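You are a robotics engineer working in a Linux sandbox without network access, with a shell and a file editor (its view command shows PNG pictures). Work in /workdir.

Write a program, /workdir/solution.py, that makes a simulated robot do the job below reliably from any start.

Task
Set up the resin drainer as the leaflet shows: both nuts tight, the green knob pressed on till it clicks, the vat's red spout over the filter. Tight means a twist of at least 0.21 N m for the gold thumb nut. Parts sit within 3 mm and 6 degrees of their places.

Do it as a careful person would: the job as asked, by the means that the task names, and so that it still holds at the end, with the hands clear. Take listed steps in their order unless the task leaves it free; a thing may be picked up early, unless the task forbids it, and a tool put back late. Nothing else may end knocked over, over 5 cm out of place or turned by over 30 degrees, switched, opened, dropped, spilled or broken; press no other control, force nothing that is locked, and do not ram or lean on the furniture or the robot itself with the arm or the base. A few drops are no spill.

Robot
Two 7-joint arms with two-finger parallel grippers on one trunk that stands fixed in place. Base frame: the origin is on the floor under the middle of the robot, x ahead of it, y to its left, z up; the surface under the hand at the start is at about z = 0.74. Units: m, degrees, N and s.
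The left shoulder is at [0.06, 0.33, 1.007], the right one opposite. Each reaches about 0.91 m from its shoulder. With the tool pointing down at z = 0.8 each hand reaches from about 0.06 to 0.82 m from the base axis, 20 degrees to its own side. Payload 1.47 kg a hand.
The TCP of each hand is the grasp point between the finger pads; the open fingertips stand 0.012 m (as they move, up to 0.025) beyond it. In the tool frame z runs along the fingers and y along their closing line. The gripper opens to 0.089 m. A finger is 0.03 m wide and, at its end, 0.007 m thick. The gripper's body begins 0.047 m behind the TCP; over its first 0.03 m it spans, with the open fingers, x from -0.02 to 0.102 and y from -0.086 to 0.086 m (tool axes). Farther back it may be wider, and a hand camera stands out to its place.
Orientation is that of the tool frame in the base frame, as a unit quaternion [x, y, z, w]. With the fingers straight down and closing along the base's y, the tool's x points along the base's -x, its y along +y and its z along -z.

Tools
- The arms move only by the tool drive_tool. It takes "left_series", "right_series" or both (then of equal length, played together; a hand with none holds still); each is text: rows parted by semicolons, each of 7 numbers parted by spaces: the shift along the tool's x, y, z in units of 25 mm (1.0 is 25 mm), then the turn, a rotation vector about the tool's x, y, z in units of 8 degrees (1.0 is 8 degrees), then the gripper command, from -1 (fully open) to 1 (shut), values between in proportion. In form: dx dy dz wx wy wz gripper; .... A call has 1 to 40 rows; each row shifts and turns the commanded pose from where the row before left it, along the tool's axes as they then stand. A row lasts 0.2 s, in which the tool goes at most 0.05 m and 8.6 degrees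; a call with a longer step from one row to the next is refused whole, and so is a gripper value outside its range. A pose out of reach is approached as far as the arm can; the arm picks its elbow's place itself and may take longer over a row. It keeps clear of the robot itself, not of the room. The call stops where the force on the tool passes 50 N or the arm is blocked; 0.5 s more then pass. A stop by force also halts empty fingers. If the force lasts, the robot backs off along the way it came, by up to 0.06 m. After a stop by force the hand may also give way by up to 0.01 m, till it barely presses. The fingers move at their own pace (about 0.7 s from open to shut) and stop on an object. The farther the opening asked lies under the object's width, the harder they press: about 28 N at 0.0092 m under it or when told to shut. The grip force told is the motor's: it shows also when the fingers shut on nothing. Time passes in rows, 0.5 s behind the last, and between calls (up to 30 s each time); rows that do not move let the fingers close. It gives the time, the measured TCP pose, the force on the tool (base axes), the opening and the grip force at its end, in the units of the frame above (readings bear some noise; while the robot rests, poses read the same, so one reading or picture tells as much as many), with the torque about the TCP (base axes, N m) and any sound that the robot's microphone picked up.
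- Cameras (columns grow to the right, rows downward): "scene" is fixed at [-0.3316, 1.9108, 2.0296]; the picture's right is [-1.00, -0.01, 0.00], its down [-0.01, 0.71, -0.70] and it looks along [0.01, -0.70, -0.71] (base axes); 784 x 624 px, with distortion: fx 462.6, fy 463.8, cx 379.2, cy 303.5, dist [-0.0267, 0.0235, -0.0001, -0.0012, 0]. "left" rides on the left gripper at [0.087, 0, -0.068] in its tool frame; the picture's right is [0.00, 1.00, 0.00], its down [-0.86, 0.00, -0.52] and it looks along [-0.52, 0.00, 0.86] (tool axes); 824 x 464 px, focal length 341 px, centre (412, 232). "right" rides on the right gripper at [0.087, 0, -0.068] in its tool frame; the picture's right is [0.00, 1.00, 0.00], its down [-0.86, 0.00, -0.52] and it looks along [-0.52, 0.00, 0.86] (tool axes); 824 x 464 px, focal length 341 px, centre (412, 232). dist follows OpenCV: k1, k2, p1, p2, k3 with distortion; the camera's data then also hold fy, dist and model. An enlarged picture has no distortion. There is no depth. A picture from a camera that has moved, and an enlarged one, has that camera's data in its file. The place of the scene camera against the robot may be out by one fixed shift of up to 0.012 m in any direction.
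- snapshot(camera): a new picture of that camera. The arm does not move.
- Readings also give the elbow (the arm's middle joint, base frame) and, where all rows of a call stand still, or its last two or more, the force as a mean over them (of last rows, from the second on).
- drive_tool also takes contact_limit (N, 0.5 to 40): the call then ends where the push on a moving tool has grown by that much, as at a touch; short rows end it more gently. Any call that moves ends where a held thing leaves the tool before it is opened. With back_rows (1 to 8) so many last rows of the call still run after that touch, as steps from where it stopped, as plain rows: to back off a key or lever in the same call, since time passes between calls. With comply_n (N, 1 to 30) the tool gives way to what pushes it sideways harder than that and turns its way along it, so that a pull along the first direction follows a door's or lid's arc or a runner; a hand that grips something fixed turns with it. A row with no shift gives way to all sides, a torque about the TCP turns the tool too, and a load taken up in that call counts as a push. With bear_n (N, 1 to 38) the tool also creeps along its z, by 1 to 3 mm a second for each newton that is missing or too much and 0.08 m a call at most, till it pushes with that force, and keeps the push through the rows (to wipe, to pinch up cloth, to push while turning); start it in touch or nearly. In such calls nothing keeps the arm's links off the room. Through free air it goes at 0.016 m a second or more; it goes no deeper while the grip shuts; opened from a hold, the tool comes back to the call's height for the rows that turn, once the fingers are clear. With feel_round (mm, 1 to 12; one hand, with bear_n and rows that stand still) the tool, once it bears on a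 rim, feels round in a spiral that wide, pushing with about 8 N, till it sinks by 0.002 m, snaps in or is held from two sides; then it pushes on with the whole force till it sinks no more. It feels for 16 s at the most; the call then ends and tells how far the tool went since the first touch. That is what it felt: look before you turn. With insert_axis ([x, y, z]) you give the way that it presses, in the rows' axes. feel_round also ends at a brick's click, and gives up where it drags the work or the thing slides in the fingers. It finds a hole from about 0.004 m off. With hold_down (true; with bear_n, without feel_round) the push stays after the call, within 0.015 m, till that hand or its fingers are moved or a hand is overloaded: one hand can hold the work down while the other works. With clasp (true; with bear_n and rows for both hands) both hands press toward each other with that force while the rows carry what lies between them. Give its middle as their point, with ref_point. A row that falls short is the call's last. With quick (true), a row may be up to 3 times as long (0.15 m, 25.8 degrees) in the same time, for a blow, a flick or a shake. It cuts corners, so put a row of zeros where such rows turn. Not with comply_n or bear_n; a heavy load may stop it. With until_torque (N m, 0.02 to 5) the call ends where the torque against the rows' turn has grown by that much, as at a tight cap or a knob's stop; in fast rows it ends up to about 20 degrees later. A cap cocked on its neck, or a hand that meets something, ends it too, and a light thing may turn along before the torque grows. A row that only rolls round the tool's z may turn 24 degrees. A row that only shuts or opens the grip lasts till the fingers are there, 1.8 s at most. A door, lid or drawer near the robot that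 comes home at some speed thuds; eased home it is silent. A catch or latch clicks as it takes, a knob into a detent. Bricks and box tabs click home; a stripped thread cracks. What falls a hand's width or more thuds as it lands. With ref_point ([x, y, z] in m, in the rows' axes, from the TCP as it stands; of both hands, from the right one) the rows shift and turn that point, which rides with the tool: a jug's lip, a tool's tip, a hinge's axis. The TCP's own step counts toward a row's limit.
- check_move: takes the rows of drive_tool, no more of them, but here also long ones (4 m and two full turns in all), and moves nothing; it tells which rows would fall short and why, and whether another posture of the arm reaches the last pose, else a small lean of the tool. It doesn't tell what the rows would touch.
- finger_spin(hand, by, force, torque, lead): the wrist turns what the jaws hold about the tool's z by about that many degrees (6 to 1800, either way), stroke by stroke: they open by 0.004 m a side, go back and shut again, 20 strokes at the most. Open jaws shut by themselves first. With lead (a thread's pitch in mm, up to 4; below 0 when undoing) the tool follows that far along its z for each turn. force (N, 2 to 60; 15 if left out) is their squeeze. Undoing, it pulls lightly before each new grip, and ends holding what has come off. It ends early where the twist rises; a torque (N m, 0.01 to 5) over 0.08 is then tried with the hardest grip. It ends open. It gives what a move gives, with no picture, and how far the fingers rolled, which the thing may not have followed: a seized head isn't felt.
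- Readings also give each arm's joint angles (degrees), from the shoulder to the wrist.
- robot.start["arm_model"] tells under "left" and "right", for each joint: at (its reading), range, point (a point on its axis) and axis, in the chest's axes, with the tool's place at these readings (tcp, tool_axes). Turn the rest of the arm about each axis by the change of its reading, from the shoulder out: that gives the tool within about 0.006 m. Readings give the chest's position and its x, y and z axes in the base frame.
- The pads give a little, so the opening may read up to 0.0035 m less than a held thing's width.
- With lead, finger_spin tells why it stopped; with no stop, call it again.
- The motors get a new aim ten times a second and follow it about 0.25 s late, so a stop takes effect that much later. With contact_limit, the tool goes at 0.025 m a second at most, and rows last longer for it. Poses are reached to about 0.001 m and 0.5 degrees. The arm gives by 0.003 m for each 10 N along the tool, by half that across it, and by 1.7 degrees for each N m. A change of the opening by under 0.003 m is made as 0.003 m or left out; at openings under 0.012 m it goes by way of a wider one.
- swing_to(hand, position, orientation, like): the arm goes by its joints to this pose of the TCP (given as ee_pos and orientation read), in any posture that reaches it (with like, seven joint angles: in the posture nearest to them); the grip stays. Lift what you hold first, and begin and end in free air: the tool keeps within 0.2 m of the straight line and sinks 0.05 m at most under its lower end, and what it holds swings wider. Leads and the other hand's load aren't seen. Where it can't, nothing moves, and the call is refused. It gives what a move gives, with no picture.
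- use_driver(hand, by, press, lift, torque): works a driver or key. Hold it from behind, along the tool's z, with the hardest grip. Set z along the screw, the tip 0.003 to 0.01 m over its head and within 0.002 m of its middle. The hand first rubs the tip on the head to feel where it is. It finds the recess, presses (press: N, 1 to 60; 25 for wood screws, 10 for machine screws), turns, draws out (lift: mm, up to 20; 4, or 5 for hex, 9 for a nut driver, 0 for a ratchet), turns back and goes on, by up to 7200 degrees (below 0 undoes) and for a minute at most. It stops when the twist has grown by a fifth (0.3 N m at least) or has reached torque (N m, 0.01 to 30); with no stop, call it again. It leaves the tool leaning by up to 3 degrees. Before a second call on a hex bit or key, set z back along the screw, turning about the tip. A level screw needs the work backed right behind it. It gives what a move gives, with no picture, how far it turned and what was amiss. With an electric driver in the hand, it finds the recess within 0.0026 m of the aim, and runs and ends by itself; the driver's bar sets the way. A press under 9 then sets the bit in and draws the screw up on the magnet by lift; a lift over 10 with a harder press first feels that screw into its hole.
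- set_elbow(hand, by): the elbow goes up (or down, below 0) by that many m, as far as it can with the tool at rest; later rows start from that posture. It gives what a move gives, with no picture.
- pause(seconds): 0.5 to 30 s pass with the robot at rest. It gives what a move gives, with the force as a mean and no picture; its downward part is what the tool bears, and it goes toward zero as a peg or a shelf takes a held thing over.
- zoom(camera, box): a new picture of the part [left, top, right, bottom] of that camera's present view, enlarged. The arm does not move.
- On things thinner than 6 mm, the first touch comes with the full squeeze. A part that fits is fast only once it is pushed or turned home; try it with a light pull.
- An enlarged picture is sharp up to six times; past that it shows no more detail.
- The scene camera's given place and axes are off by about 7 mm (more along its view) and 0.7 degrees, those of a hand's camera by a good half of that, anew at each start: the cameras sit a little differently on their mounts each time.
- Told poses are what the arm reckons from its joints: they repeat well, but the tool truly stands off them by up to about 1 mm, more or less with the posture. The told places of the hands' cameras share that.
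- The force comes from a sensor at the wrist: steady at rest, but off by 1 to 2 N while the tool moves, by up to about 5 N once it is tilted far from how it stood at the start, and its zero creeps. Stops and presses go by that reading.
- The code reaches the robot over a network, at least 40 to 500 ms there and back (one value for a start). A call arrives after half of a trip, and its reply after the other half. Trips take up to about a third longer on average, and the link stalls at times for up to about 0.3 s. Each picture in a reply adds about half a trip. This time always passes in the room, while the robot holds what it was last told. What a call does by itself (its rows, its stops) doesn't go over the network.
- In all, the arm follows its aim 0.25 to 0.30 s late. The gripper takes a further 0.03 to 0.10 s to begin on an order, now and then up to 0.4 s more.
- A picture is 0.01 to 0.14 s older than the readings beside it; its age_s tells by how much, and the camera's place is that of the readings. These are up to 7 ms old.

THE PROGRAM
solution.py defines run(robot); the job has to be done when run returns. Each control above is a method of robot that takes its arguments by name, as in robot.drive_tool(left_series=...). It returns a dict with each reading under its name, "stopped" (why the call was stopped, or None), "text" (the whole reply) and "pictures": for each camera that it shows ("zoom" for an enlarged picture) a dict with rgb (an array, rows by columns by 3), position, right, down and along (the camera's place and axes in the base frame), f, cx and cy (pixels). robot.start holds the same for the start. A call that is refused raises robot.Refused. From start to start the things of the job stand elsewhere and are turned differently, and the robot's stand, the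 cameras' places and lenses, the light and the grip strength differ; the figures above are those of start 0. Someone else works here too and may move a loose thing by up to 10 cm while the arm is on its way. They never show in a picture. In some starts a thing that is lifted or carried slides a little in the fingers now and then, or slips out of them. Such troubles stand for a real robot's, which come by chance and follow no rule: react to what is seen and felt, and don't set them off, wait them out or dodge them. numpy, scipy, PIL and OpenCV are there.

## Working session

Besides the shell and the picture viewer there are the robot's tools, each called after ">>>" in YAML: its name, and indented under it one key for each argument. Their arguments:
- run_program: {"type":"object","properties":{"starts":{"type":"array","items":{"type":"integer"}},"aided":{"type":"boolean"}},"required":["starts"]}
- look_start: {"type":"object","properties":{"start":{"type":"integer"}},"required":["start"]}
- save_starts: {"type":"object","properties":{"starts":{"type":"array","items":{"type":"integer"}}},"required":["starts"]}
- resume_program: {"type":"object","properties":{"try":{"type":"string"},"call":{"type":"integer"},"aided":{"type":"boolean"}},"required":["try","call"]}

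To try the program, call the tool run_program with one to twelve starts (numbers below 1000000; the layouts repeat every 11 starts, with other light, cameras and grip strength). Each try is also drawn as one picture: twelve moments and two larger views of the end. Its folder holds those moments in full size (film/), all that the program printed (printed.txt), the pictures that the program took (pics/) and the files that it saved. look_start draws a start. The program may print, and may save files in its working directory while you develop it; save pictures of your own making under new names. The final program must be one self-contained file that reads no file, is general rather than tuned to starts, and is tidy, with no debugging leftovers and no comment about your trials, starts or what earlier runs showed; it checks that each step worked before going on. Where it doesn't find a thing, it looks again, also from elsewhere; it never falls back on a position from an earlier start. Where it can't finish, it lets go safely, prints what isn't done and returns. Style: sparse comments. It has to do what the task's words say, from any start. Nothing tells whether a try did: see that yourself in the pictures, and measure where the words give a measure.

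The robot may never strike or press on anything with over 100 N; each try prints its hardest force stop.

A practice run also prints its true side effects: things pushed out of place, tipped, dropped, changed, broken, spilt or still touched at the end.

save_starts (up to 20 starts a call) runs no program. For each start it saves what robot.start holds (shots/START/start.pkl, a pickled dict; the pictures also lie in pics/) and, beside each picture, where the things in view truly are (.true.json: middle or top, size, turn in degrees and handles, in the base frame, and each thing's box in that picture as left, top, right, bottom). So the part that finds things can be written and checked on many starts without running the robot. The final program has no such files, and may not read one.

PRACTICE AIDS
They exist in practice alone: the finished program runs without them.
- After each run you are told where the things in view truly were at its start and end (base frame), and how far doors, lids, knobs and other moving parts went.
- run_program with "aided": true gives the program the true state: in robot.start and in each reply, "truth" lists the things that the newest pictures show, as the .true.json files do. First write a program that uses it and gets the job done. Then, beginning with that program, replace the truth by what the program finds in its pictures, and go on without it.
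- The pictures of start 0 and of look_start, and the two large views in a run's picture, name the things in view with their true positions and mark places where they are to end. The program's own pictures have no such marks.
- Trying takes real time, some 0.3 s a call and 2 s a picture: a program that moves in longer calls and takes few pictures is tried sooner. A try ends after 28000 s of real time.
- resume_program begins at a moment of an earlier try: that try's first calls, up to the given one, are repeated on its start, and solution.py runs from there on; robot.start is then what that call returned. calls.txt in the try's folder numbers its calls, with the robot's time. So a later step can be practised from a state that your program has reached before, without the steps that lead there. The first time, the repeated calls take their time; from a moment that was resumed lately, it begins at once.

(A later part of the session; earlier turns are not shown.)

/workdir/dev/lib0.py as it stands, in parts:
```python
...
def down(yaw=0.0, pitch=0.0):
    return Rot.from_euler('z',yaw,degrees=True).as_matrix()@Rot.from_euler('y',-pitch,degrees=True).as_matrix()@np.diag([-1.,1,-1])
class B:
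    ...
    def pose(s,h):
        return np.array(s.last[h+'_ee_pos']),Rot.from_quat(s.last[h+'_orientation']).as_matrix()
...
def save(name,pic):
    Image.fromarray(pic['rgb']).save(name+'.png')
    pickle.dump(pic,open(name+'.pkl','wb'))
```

View /tmp/b.png

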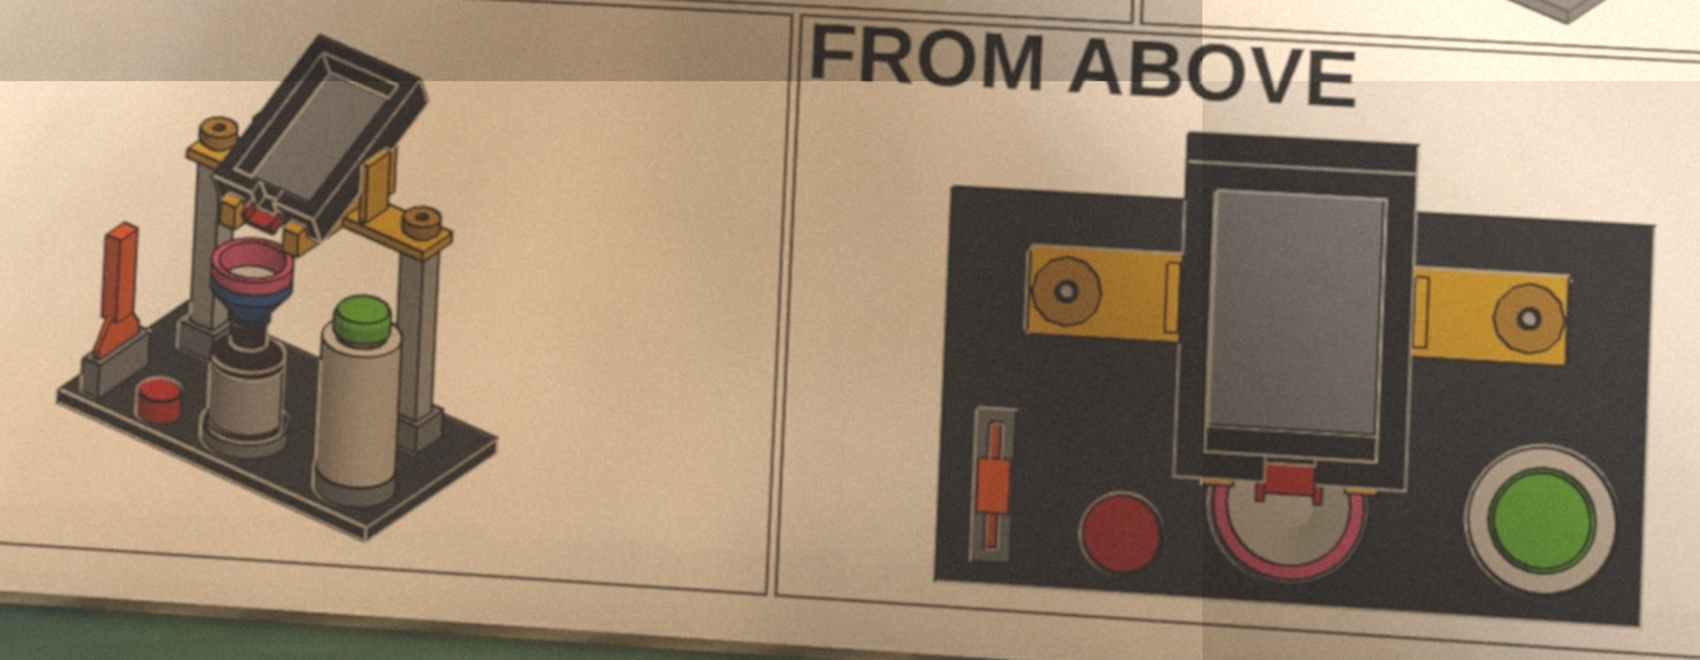

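View /tmp/m1.png

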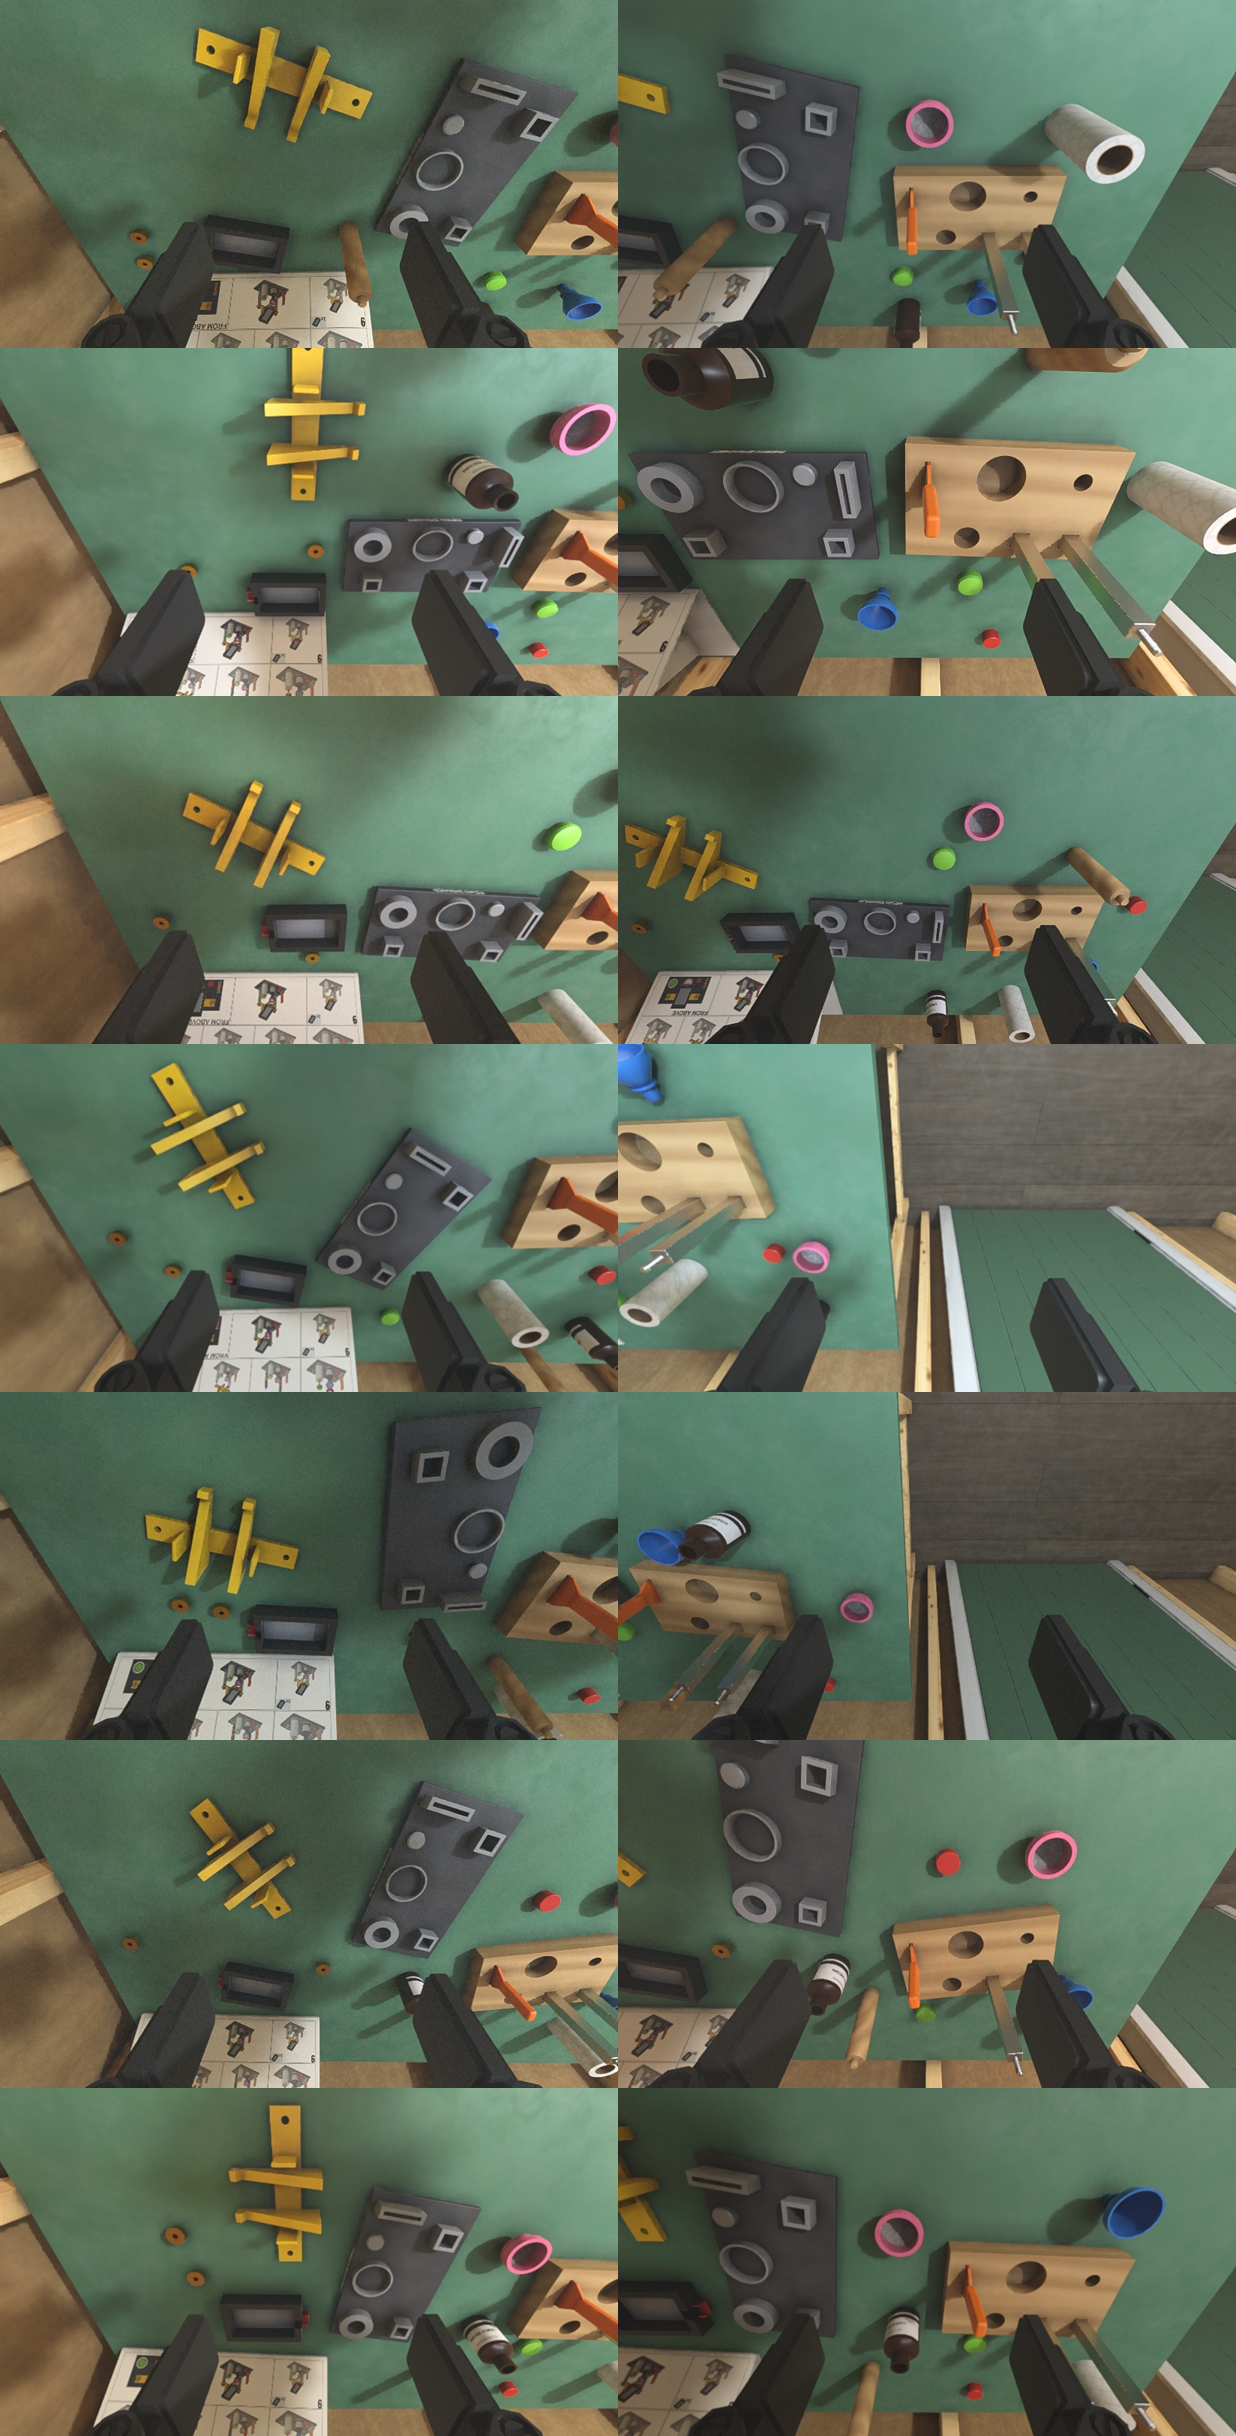

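```bash
cd /workdir; python3 -c "
import json,pickle
for s in range(20):
    T={}
    for c in ['scene','left','right']:
        for t in json.load(open(f'shots/{s}/pics/000_{c}.true.json'))['things']: T[t['name']]=t
    st=pickle.load(open(f'shots/{s}/start.pkl','rb'))
    print(s,[(n,t['tilt']) for n,t in T.items() if t['tilt']>0], T['blue funnel']['centre'],T['blue funnel']['yaw'], T.get('leaflet',{}).get('centre'), [round(st['pictures'][c]['f'],1) for c in ['left','right']],st['pictures']['left']['rgb'].shape, st['left_joint angles'], st['arm_model']['left']['range'][6], st['left_orientation'])
"
cat dev/lib0.py > solution.py; cat >> solution.py <<'EOF'
LOG=[]
def run(robot):
    b=B(robot)
    T={}
    for t in robot.start['truth']: T.setdefault(t['name'],[]).append(t)
    t0=time.time()
    def go(h,p,R):
        rows=b.rows(h,p,R)
        q0=b.last[h+'_joint angles']; pose0=b.pose(h)
        o=b.go(h,p,R)
        LOG.append(dict(h=h,q0=q0,pose0=pose0,p=p,R=R,n=len(rows),out={k:v for k,v in o.items() if k not in('pictures','truth')}))
        pp,RR=b.pose(h)
        print(h,p,np.round((pp-p)*1000,1),round(np.degrees(Rot.from_matrix(RR.T@R).magnitude()),2),o['stopped'],o[h+'_joint angles'],round(time.time()-t0),file=F)
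    def shots(h,tag,names):
        pic=robot.snapshot(camera=h)['pictures'][h]; pic['pose']=b.pose(h); save(tag+'_all',pic)
        for n in names:
            for k,t in enumerate(T[n]):
                d=np.array(t['centre'])-pic['position']; z=d@pic['along']
                u,v=pic['cx']+pic['f']*(d@pic['right'])/z,pic['cy']+pic['f']*(d@pic['down'])/z
                if not(20<u<804 and 20<v<444): continue
                hh=min(230,max(39,pic['f']*np.linalg.norm(t['size'])*0.5/z)); w=hh*824/464
                u=np.clip(u,w,824-w); v=np.clip(v,hh,464-hh)
                zp=robot.zoom(camera=h,box=[u-w,v-hh,u+w,v+hh])['pictures']['zoom']; zp['pose']=b.pose(h)
                save(f"{tag}_{n.split()[-1]}{k}",zp)
    F=open('log.txt','w')
    go('left',[0.35,0.45,1.1],down(0,0))
    R=['drainer base','yellow cradle','small black vat','gold thumb nut','green knob']
    for i,(p,yaw,pitch) in enumerate([([0.55,-0.3,1.05],0,-25),([0.45,-0.3,0.95],0,10),([0.55,-0.15,0.98],0,-10),([0.55,-0.2,0.98],60,0),([0.6,-0.1,0.98],-70,0),([0.55,-0.45,0.92],80,15),([0.3,-0.3,0.86],0,35),([0.6,-0.3,1.0],160,0)]):
        go('right',p,down(yaw,pitch)); shots('right','r%d'%i,R)
    go('right',[0.5,-0.3,1.1],down(80,0))
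    go('right',[0.3,-0.45,1.1],down(0,0))
    L=['drainer base','square post','small brown bottle','blue funnel','pink filter','orange scraper','red bottle top','wooden spindle','short paper roll','wooden parts block']
    for i,(p,yaw,pitch) in enumerate([([0.55,0.3,1.05],0,-20),([0.65,0.3,1.05],0,0),([0.6,0.45,1.02],-70,0),([0.6,0.05,1.0],70,0),([0.55,0.05,1.0],-40,-15),([0.3,0.3,0.95],0,30),([0.65,0.55,0.98],-60,20)]):
        if i==6: go('left',[0.35,0.55,1.05],down(0,0))
        go('left',p,down(yaw,pitch)); shots('left','l%d'%i,L)
    pickle.dump(LOG,open('log.pkl','wb')); pickle.dump(T,open('T.pkl','wb'))
    F.close()
EOF
```

```text
0 [('orange scraper', 2)] [0.833, 0.351, 0.767] -92.0 None [341.0, 341.0] (464, 824, 3) [38.2, -19.4, -15.7, 126.9, -5.5, 71.9, -154.9] [-175.0, 175.0] [-0.001, 1.0, 0.0, 0.0]
1 [('blue funnel', 65), ('orange scraper', 2)] [0.598, 0.402, 0.759] 162.0 None [341.0, 341.0] (464, 824, 3) [7.3, 11.1, -44.6, 103.6, 8.3, 68.7, 140.2] [-175.0, 175.0] [0.0, 1.0, 0.0, 0.0]
2 [('orange scraper', 2)] [0.514, 0.443, 0.767] 150.0 None [341.0, 341.0] (464, 824, 3) [39.7, -14.7, -14.1, 117.3, -3.4, 77.1, -153.1] [-175.0, 175.0] [-0.001, 1.0, -0.001, -0.001]
3 [('orange scraper', 2)] [0.857, 0.214, 0.767] 21.0 None [341.0, 341.0] (464, 824, 3) [87.0, -31.0, -63.4, 120.6, -28.4, 76.3, -145.3] [-175.0, 175.0] [-0.001, 1.0, 0.001, 0.0]
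4 [('orange scraper', 2)] [0.836, 0.396, 0.767] 145.0 None [341.0, 341.0] (464, 824, 3) [73.7, -33.0, -54.8, 124.2, -27.0, 77.7, -149.8] [-175.0, 175.0] [-0.002, 1.0, -0.001, 0.0]
5 [('orange scraper', 2)] [0.811, 0.188, 0.767] -51.0 None [341.0, 341.0] (464, 824, 3) [120.2, -31.5, -97.2, 102.1, -32.3, 75.9, -149.5] [-175.0, 175.0] [-0.001, 1.0, 0.0, 0.0]
6 [('orange scraper', 2)] [0.739, 0.495, 0.767] 87.0 None [341.0, 341.0] (464, 824, 3) [61.5, -28.9, -23.6, 121.6, -11.1, 85.3, -138.5] [-175.0, 175.0] [0.0, 1.0, -0.001, 0.0]
7 [('blue funnel', 65), ('orange scraper', 2)] [0.39, 0.286, 0.759] 34.0 None [341.0, 341.0] (464, 824, 3) [-28.5, 7.6, -11.8, 91.0, 1.6, 81.5, 139.6] [-175.0, 175.0] [0.0, 1.0, 0.0, 0.0]
8 [('orange scraper', 2)] [0.507, 0.107, 0.767] 168.0 None [341.0, 341.0] (464, 824, 3) [-28.4, -15.1, -1.1, 113.2, -0.3, 81.8, 150.7] [-175.0, 175.0] [0.0, 1.0, 0.0, 0.0]
9 [('orange scraper', 2)] [0.728, 0.358, 0.767] -107.0 None [341.0, 341.0] (464, 824, 3) [27.5, -4.4, 2.9, 111.6, 0.5, 72.7, -149.9] [-175.0, 175.0] [0.001, 1.0, -0.003, 0.001]
10 [('orange scraper', 2)] [0.503, 0.448, 0.767] -122.0 None [341.0, 341.0] (464, 824, 3) [99.0, -23.0, -73.4, 116.3, -23.2, 72.0, -145.5] [-175.0, 175.0] [0.0, 1.0, 0.0, 0.001]
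11 [('orange scraper', 2)] [0.833, 0.351, 0.767] -92.0 None [341.0, 341.0] (464, 824, 3) [-29.1, 7.6, -14.0, 98.2, 1.9, 74.5, 136.4] [-175.0, 175.0] [0.0, 1.0, 0.0, 0.0]
12 [('blue funnel', 65), ('orange scraper', 2)] [0.598, 0.402, 0.759] 162.0 None [341.0, 341.0] (464, 824, 3) [40.5, -8.1, -12.0, 118.9, -1.7, 69.0, -150.8] [-175.0, 175.0] [0.0, 1.0, -0.001, 0.0]
13 [('orange scraper', 2)] [0.514, 0.443, 0.767] 150.0 None [341.0, 341.0] (464, 824, 3) [39.2, -16.4, -14.4, 118.2, -4.1, 77.6, -153.7] [-175.0, 175.0] [-0.001, 1.0, 0.0, 0.0]
14 [('orange scraper', 2)] [0.857, 0.214, 0.767] 21.0 None [341.0, 341.0] (464, 824, 3) [80.9, -22.1, -59.5, 123.5, -20.3, 69.4, -149.2] [-175.0, 175.0] [-0.001, 1.0, 0.0, 0.0]
15 [('orange scraper', 2)] [0.836, 0.396, 0.767] 145.0 None [341.0, 341.0] (464, 824, 3) [-56.0, -15.1, 7.3, 112.0, 1.9, 82.9, 130.8] [-175.0, 175.0] [0.0, 1.0, 0.0, 0.0]
16 [('orange scraper', 2)] [0.811, 0.188, 0.767] -51.0 [0.901, -0.328, 0.873] [341.0, 341.0] (464, 824, 3) [-53.1, -15.1, 8.1, 112.1, 2.1, 82.8, 134.7] [-175.0, 175.0] [-0.002, 1.0, 0.0, 0.0]
17 [('orange scraper', 2)] [0.739, 0.495, 0.767] 87.0 None [341.0, 341.0] (464, 824, 3) [87.8, -30.5, -64.1, 120.3, -28.1, 75.8, -145.2] [-175.0, 175.0] [-0.001, 1.0, 0.0, 0.001]
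18 [('blue funnel', 65), ('orange scraper', 2)] [0.39, 0.286, 0.759] 34.0 None [341.0, 341.0] (464, 824, 3) [-26.6, 7.5, -13.9, 96.3, 1.9, 76.4, 139.4] [-175.0, 175.0] [-0.002, 1.0, 0.0, 0.001]
19 [('orange scraper', 2)] [0.507, 0.107, 0.767] 168.0 None [341.0, 341.0] (464, 824, 3) [-75.0, -19.7, 37.3, 112.5, 11.9, 83.7, 139.4] [-175.0, 175.0] [-0.001, 1.0, -0.001, 0.0]
```

>>> run_program:
  starts: [0]
  aided: true

```text
start 0: the program ran to its end; ended at 145 s after 145 calls; force stops 0; side effects: none; picture: runs/004_start0/film.png
truly, at the start (base frame, m): drainer base middle [0.581, -0.031, 0.761], turned -170.0 degrees; square post middle [0.686, 0.344, 0.837], turned -85.0 degrees; square post middle [0.692, 0.279, 0.837], turned -85.0 degrees; small brown bottle middle [0.667, 0.438, 0.79], turned 94.0 degrees; blue funnel middle [0.833, 0.351, 0.767], turned -92.0 degrees; pink filter middle [0.45, 0.399, 0.759], turned -104.0 degrees; yellow cradle middle [0.48, -0.299, 0.769], turned 39.0 degrees; small black vat middle [0.694, -0.259, 0.754], turned 3.0 degrees; orange scraper middle [0.628, 0.15, 0.808], turned -85.0 degrees; red bottle top middle [0.914, 0.29, 0.749], turned 10.0 degrees; wooden spindle middle [0.493, 0.109, 0.812], turned 172.0 degrees; short paper roll middle [0.468, 0.274, 0.795], turned -84.0 degrees; gold thumb nut middle [0.704, -0.437, 0.747], turned 164.0 degrees; gold thumb nut middle [0.614, -0.451, 0.747], turned -177.0 degrees; green knob middle [0.803, -0.052, 0.749], turned 52.0 degrees; wooden parts block middle [0.649, 0.25, 0.757], turned -85.0 degrees
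truly, at the end (base frame, m): drainer base middle [0.581, -0.031, 0.761], turned -170.0 degrees; square post middle [0.686, 0.344, 0.837], turned -85.0 degrees; square post middle [0.692, 0.279, 0.837], turned -85.0 degrees; small brown bottle middle [0.667, 0.438, 0.79], turned 94.0 degrees; blue funnel middle [0.833, 0.351, 0.767], turned -92.0 degrees; pink filter middle [0.45, 0.399, 0.759], turned -104.0 degrees; yellow cradle middle [0.48, -0.299, 0.769], turned 39.0 degrees; small black vat middle [0.694, -0.259, 0.754], turned 3.0 degrees; orange scraper middle [0.628, 0.15, 0.808], turned -85.0 degrees; red bottle top middle [0.914, 0.29, 0.749], turned 10.0 degrees; wooden spindle middle [0.493, 0.109, 0.812], turned 172.0 degrees; short paper roll middle [0.468, 0.274, 0.795], turned -84.0 degrees; gold thumb nut middle [0.704, -0.437, 0.747], turned 164.0 degrees; gold thumb nut middle [0.614, -0.451, 0.747], turned -177.0 degrees; green knob middle [0.803, -0.052, 0.749], turned 52.0 degrees; wooden parts block middle [0.649, 0.25, 0.757], turned -85.0 degrees
```

```bash
cd /workdir; cat runs/004_start0/log.txt; ls runs/004_start0/*.png | wc -l; cat > dev/mont.py <<'EOF'
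import sys
from PIL import Image, ImageDraw
def mont(files,out,cols=3,w=550,crop=None):
    ims=[]
    for f in files:
        im=Image.open(f).convert('RGB')
        if crop: im=im.crop(crop)
        im=im.resize((w,int(im.size[1]*w/im.size[0])),Image.LANCZOS)
        ImageDraw.Draw(im).text((3,3),f.split('/')[-1][:-4],fill=(255,255,0)); ims.append(im)
    h=max(i.size[1] for i in ims)
    m=Image.new('RGB',(w*cols,h*((len(ims)+cols-1)//cols)))
    for i,im in enumerate(ims): m.paste(im,(w*(i%cols),h*(i//cols)))
    m.save(out)
if __name__=='__main__':
    crop=None; a=sys.argv[1:]
    if a[0]=='sq': crop=(180,0,644,464); a=a[1:]
    mont(a[2:],'/tmp/m.png',int(a[0]),int(a[1]),crop)
EOF
cd runs/004_start0; python3 ../../dev/mont.py sq 4 420 r*_cradle0.png r*_vat0.png
```

```text
left [0.35, 0.45, 1.1] [ 0.4  0.3 -0.1] 0.28 None [45.1, -49.3, -40.3, 121.7, -29.5, 98.5, -168.6] 1
right [0.55, -0.3, 1.05] [0.  0.7 1. ] 0.21 None [147.6, -40.1, -117.9, 63.4, -25.4, 117.7, -157.3] 3
right [0.45, -0.3, 0.95] [-0.4 -0.7 -1. ] 0.51 None [64.0, -37.0, -53.4, 141.9, -38.3, 57.1, -145.6] 12
right [0.55, -0.15, 0.98] [-0.2  0.  -0.9] 0.44 None [149.9, -31.7, -115.9, 89.7, -22.8, 85.3, -143.6] 21
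right [0.55, -0.2, 0.98] [-0.2  3.7  0.3] 2.23 None [142.4, -91.6, -55.3, 99.3, -85.4, 124.8, -175.1] 32
right [0.6, -0.1, 0.98] [ 0.8 -0.1  0. ] 0.12 None [159.0, -83.2, -63.0, 79.1, -88.0, 117.8, -49.7] 39
right [0.55, -0.45, 0.92] [13.5 94.8 15.1] 41.1 None [117.3, -108.5, -52.9, 111.7, -91.5, 118.4, -175.5] 50
right [0.3, -0.3, 0.86] [106.8  -4.6  31.2] 20.15 stopped in row 6 (right hand): the arm was blocked; the commanded pose is now the measured one [72.4, -99.1, -70.0, 161.9, -88.4, 83.8, -143.8] 61
right [0.6, -0.3, 1.0] [-150.7   -2.6  -84.1] 111.93 None [94.5, -115.5, -61.3, 147.2, -89.5, 106.1, -175.3] 73
right [0.5, -0.3, 1.1] [ -48.3   -1.4 -174.9] 36.03 None [98.3, -115.7, -58.3, 145.3, -88.8, 109.4, -175.3] 83
right [0.3, -0.45, 1.1] [ 0.3 -0.1  1.2] 0.26 None [76.6, -80.5, -34.4, 122.2, -44.1, 127.1, -140.1] 85
left [0.55, 0.3, 1.05] [0.4 1.2 0.3] 0.24 None [138.2, -39.4, -107.5, 71.8, -28.9, 111.6, -154.6] 87
left [0.65, 0.3, 1.05] [-0.5 -1.8 -0.4] 0.0 None [140.8, -41.5, -108.4, 69.9, -39.0, 93.5, -156.0] 103
left [0.6, 0.45, 1.02] [ 29.1 -87.5  17.8] 40.57 None [132.8, -77.2, -60.3, 76.1, -83.4, 121.0, -175.2] 116
left [0.6, 0.05, 1.0] [ 0.4  0.  -1.4] 0.59 None [166.2, -72.1, -74.3, 68.6, -77.9, 111.2, -50.3] 131
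left [0.55, 0.05, 1.0] [-0.4 -0.2  0. ] 0.46 None [175.3, -70.2, -76.4, 58.4, -73.1, 125.4, -159.0] 150
left [0.3, 0.3, 0.95] [-0.4 -0.2 -0.2] 0.29 None [72.0, -111.6, -34.5, 175.3, -64.4, 101.9, -120.4] 163
left [0.35, 0.55, 1.05] [-0.4 -0.2  1.1] 0.28 None [70.3, -81.3, -47.6, 118.0, -58.6, 121.2, -159.1] 181
left [0.65, 0.55, 0.98] [-191.5    0.6   46.4] 40.35 None [104.2, -104.8, -34.5, 107.3, -87.4, 139.0, -175.3] 182
127
```

View /tmp/m.png

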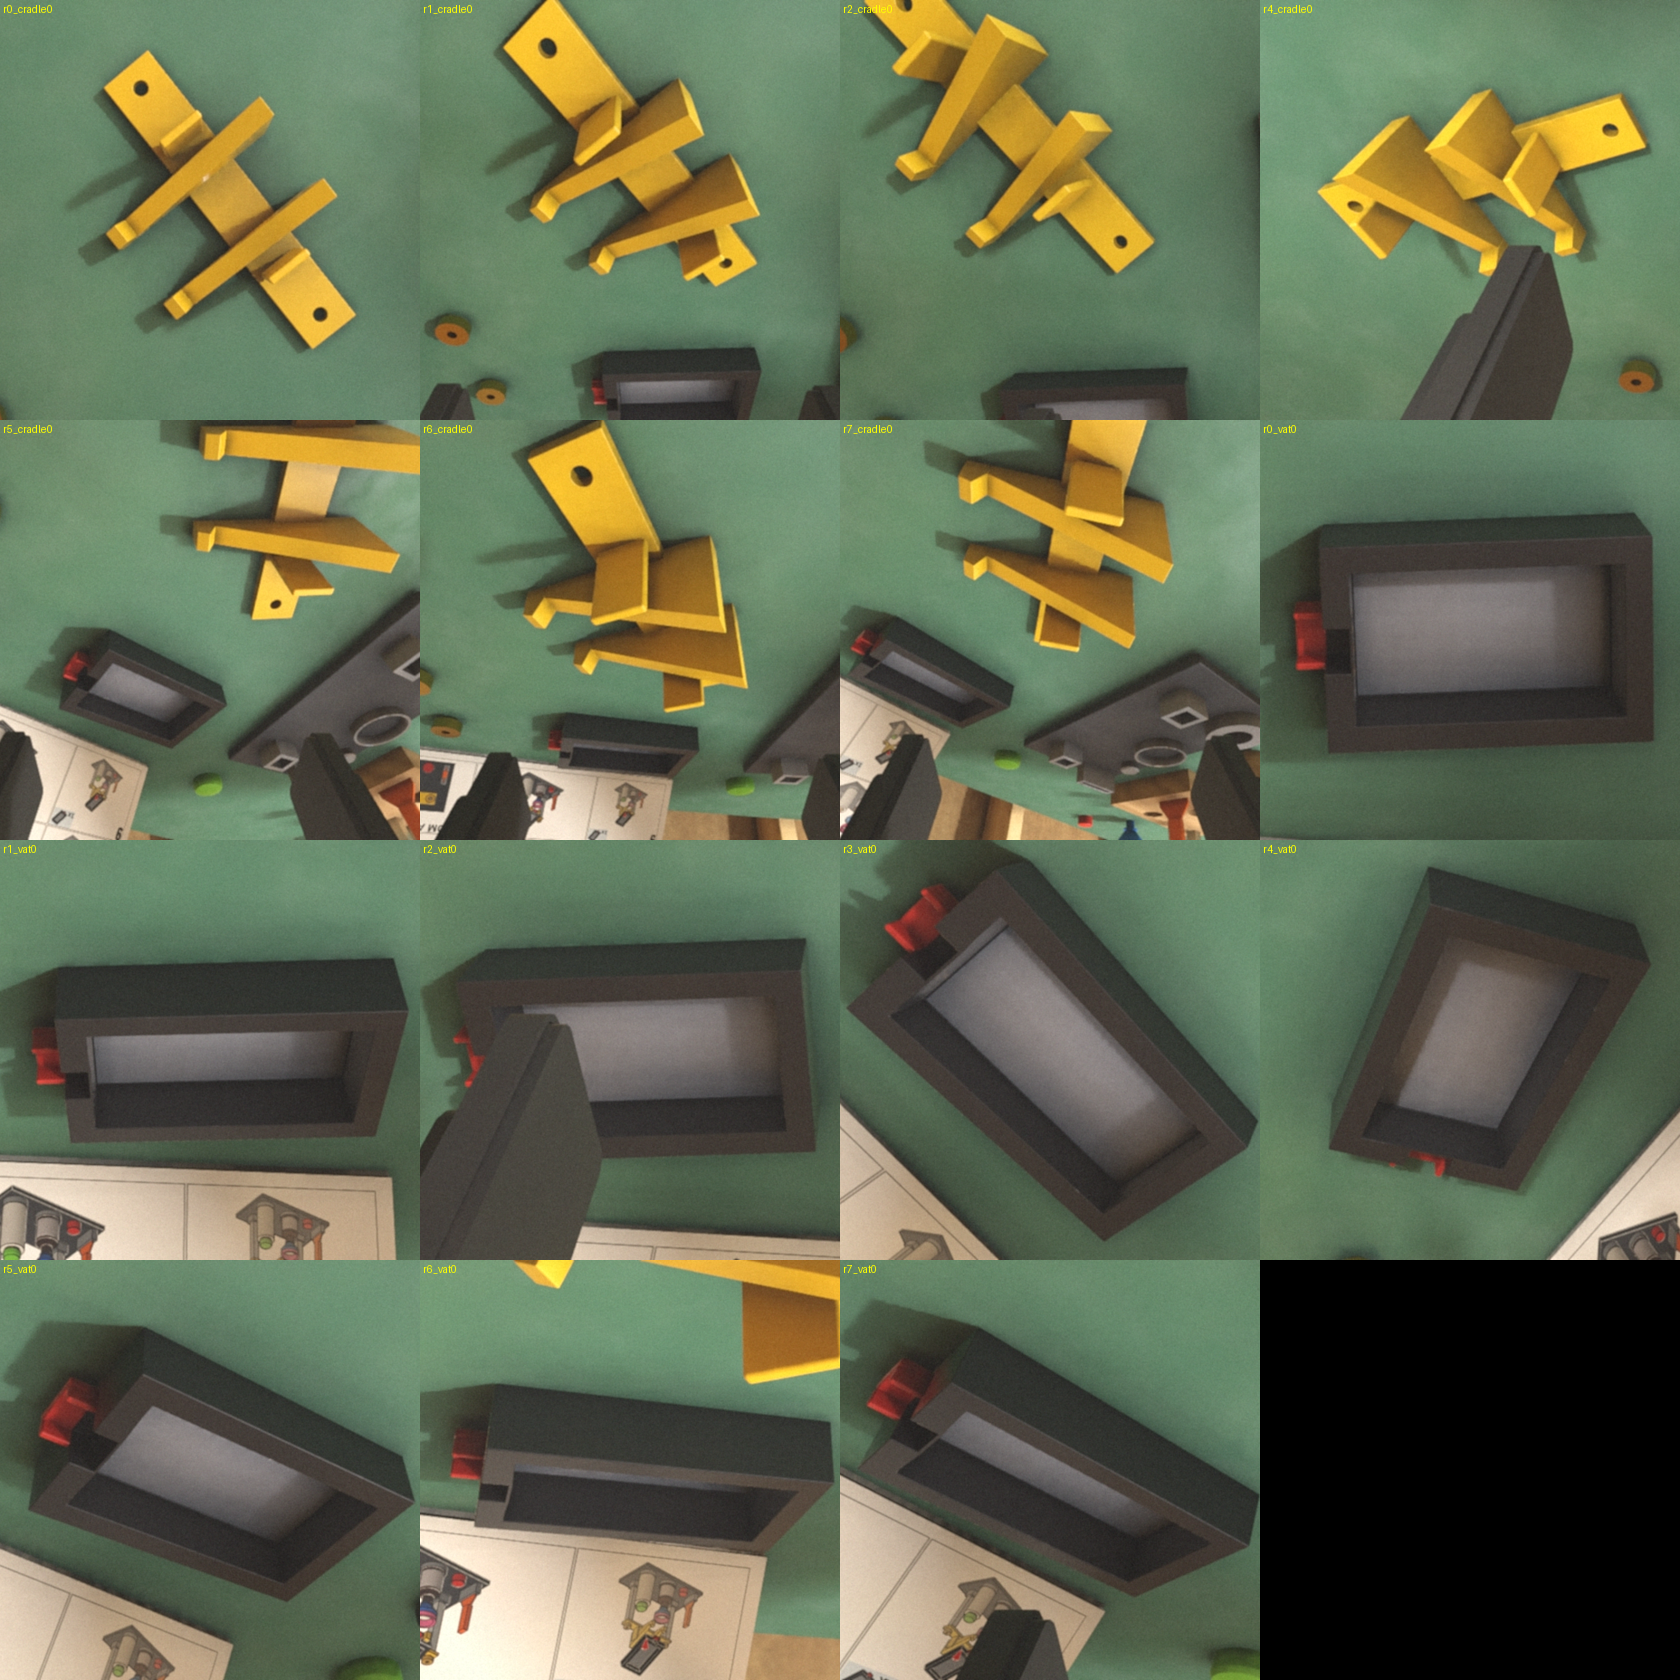

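```bash
cd /workdir/runs/004_start0; python3 ../../dev/mont.py sq 5 340 l[0135]_funnel0.png l[0256]_filter0.png l[0123]_bottle0.png l[0345]_scraper0.png l[045]_spindle0.png l[05]_roll0.png l[13]_top0.png r[23]_knob0.png r[036]_nut0.png l[135]_post0.png 2>&1 | tail -1; ls | tr '\n' ' ' | sed 's/[a-z0-9_]*.pkl//g'
```

```text
T calls.txt film film.png  l0_all.png  l0_base0.png  l0_block0.png  l0_bottle0.png  l0_filter0.png  l0_funnel0.png  l0_post0.png  l0_post1.png  l0_roll0.png  l0_scraper0.png  l0_spindle0.png  l1_all.png  l1_base0.png  l1_block0.png  l1_bottle0.png  l1_funnel0.png  l1_post0.png  l1_post1.png  l1_scraper0.png  l1_top0.png  l2_all.png  l2_base0.png  l2_block0.png  l2_bottle0.png  l2_funnel0.png  l2_post0.png  l2_post1.png  l2_scraper0.png  l2_spindle0.png  l2_top0.png  l3_all.png  l3_base0.png  l3_block0.png  l3_bottle0.png  l3_filter0.png  l3_funnel0.png  l3_post0.png  l3_post1.png  l3_roll0.png  l3_scraper0.png  l3_spindle0.png  l3_top0.png  l4_all.png  l4_base0.png  l4_block0.png  l4_post1.png  l4_scraper0.png  l4_spindle0.png  l4_top0.png  l5_all.png  l5_base0.png  l5_block0.png  l5_bottle0.png  l5_filter0.png  l5_funnel0.png  l5_post0.png  l5_post1.png  l5_roll0.png  l5_scraper0.png  l5_spindle0.png  l5_top0.png  l6_all.png  l6_base0.png  l6_block0.png  l6_bottle0.png  l6_filter0.png  l6_funnel0.png  l6_post0.png  l6_post1.png  l6_roll0.png  l6_scraper0.png  l6_spindle0.png  l6_top0.png  log.txt pics printed.txt  r0_all.png  r0_base0.png  r0_cradle0.png  r0_knob0.png  r0_nut0.png  r0_nut1.png  r0_vat0.png  r1_all.png  r1_base0.png  r1_cradle0.png  r1_knob0.png  r1_nut0.png  r1_nut1.png  r1_vat0.png  r2_all.png  r2_base0.png  r2_cradle0.png  r2_knob0.png  r2_nut0.png  r2_nut1.png  r2_vat0.png  r3_all.png  r3_base0.png  r3_knob0.png  r3_vat0.png  r4_all.png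  r4_base0.png  r4_cradle0.png  r4_knob0.png  r4_nut0.png  r4_nut1.png  r4_vat0.png  r5_all.png  r5_base0.png  r5_cradle0.png  r5_knob0.png  r5_nut0.png  r5_nut1.png  r5_vat0.png  r6_all.png  r6_base0.png  r6_cradle0.png  r6_knob0.png  r6_nut0.png  r6_nut1.png  r6_vat0.png  r7_all.png  r7_base0.png  r7_cradle0.png  r7_knob0.png  r7_nut0.png  r7_nut1.png  r7_vat0.png solution.py 
```

```bash
cd /workdir/runs/004_start0; python3 ../../dev/mont.py sq 6 290 l[01236]_funnel0.png l[036]_filter0.png l[0126]_bottle0.png l[0345]_scraper0.png l[046]_spindle0.png l[06]_roll0.png l[13]_top0.png r[23]_knob0.png r[06]_nut0.png l[135]_post0.png
```

```text
(no output)
```

View /tmp/m.png

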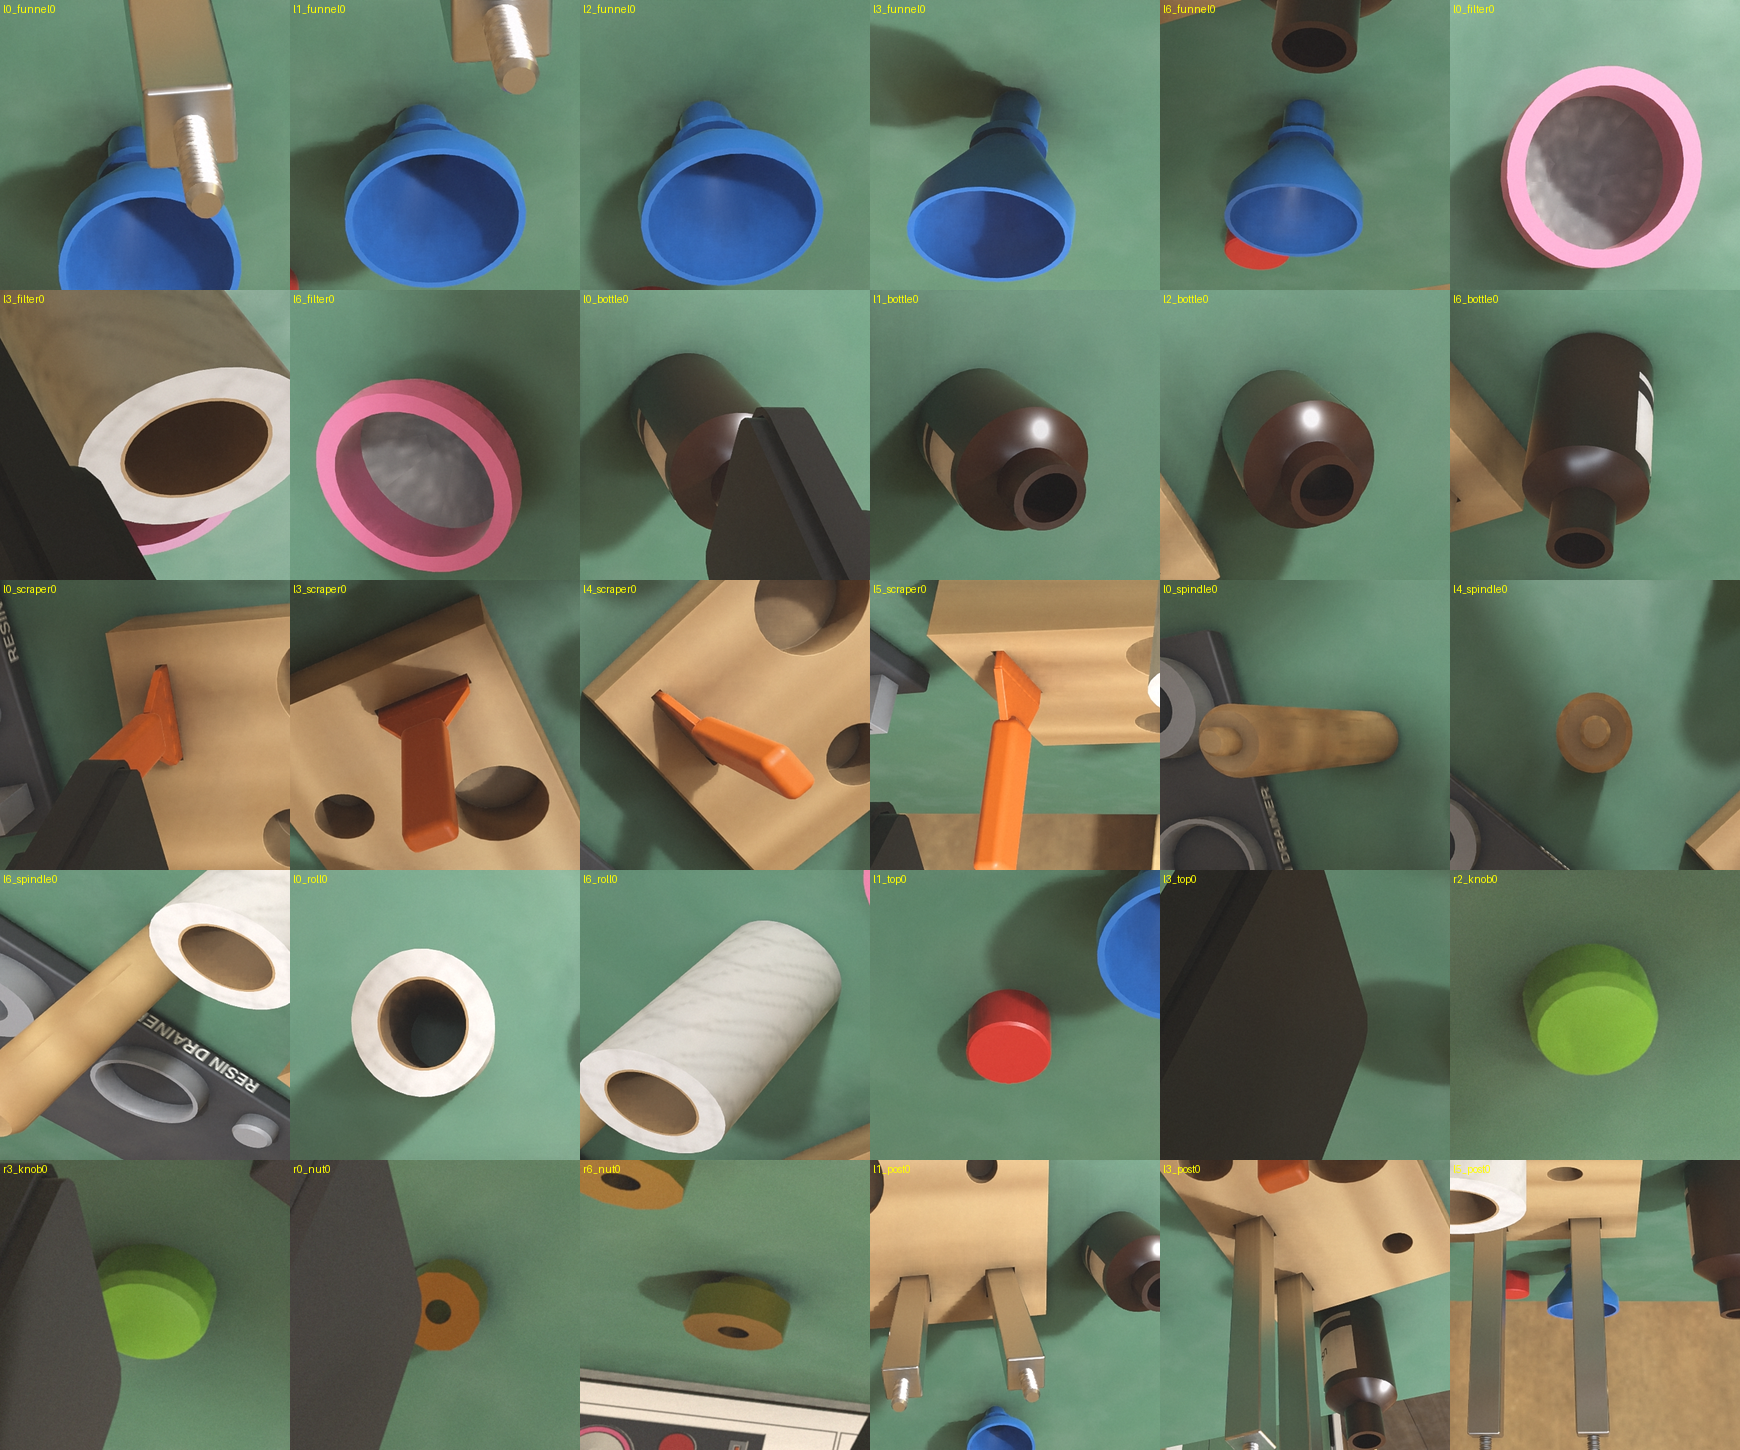

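```bash
cd /workdir/runs/004_start0; python3 ../../dev/mont.py 2 824 r2_base0.png l4_base0.png r3_base0.png l6_base0.png l0_block0.png l1_all.png
```

```text
(no output)
```

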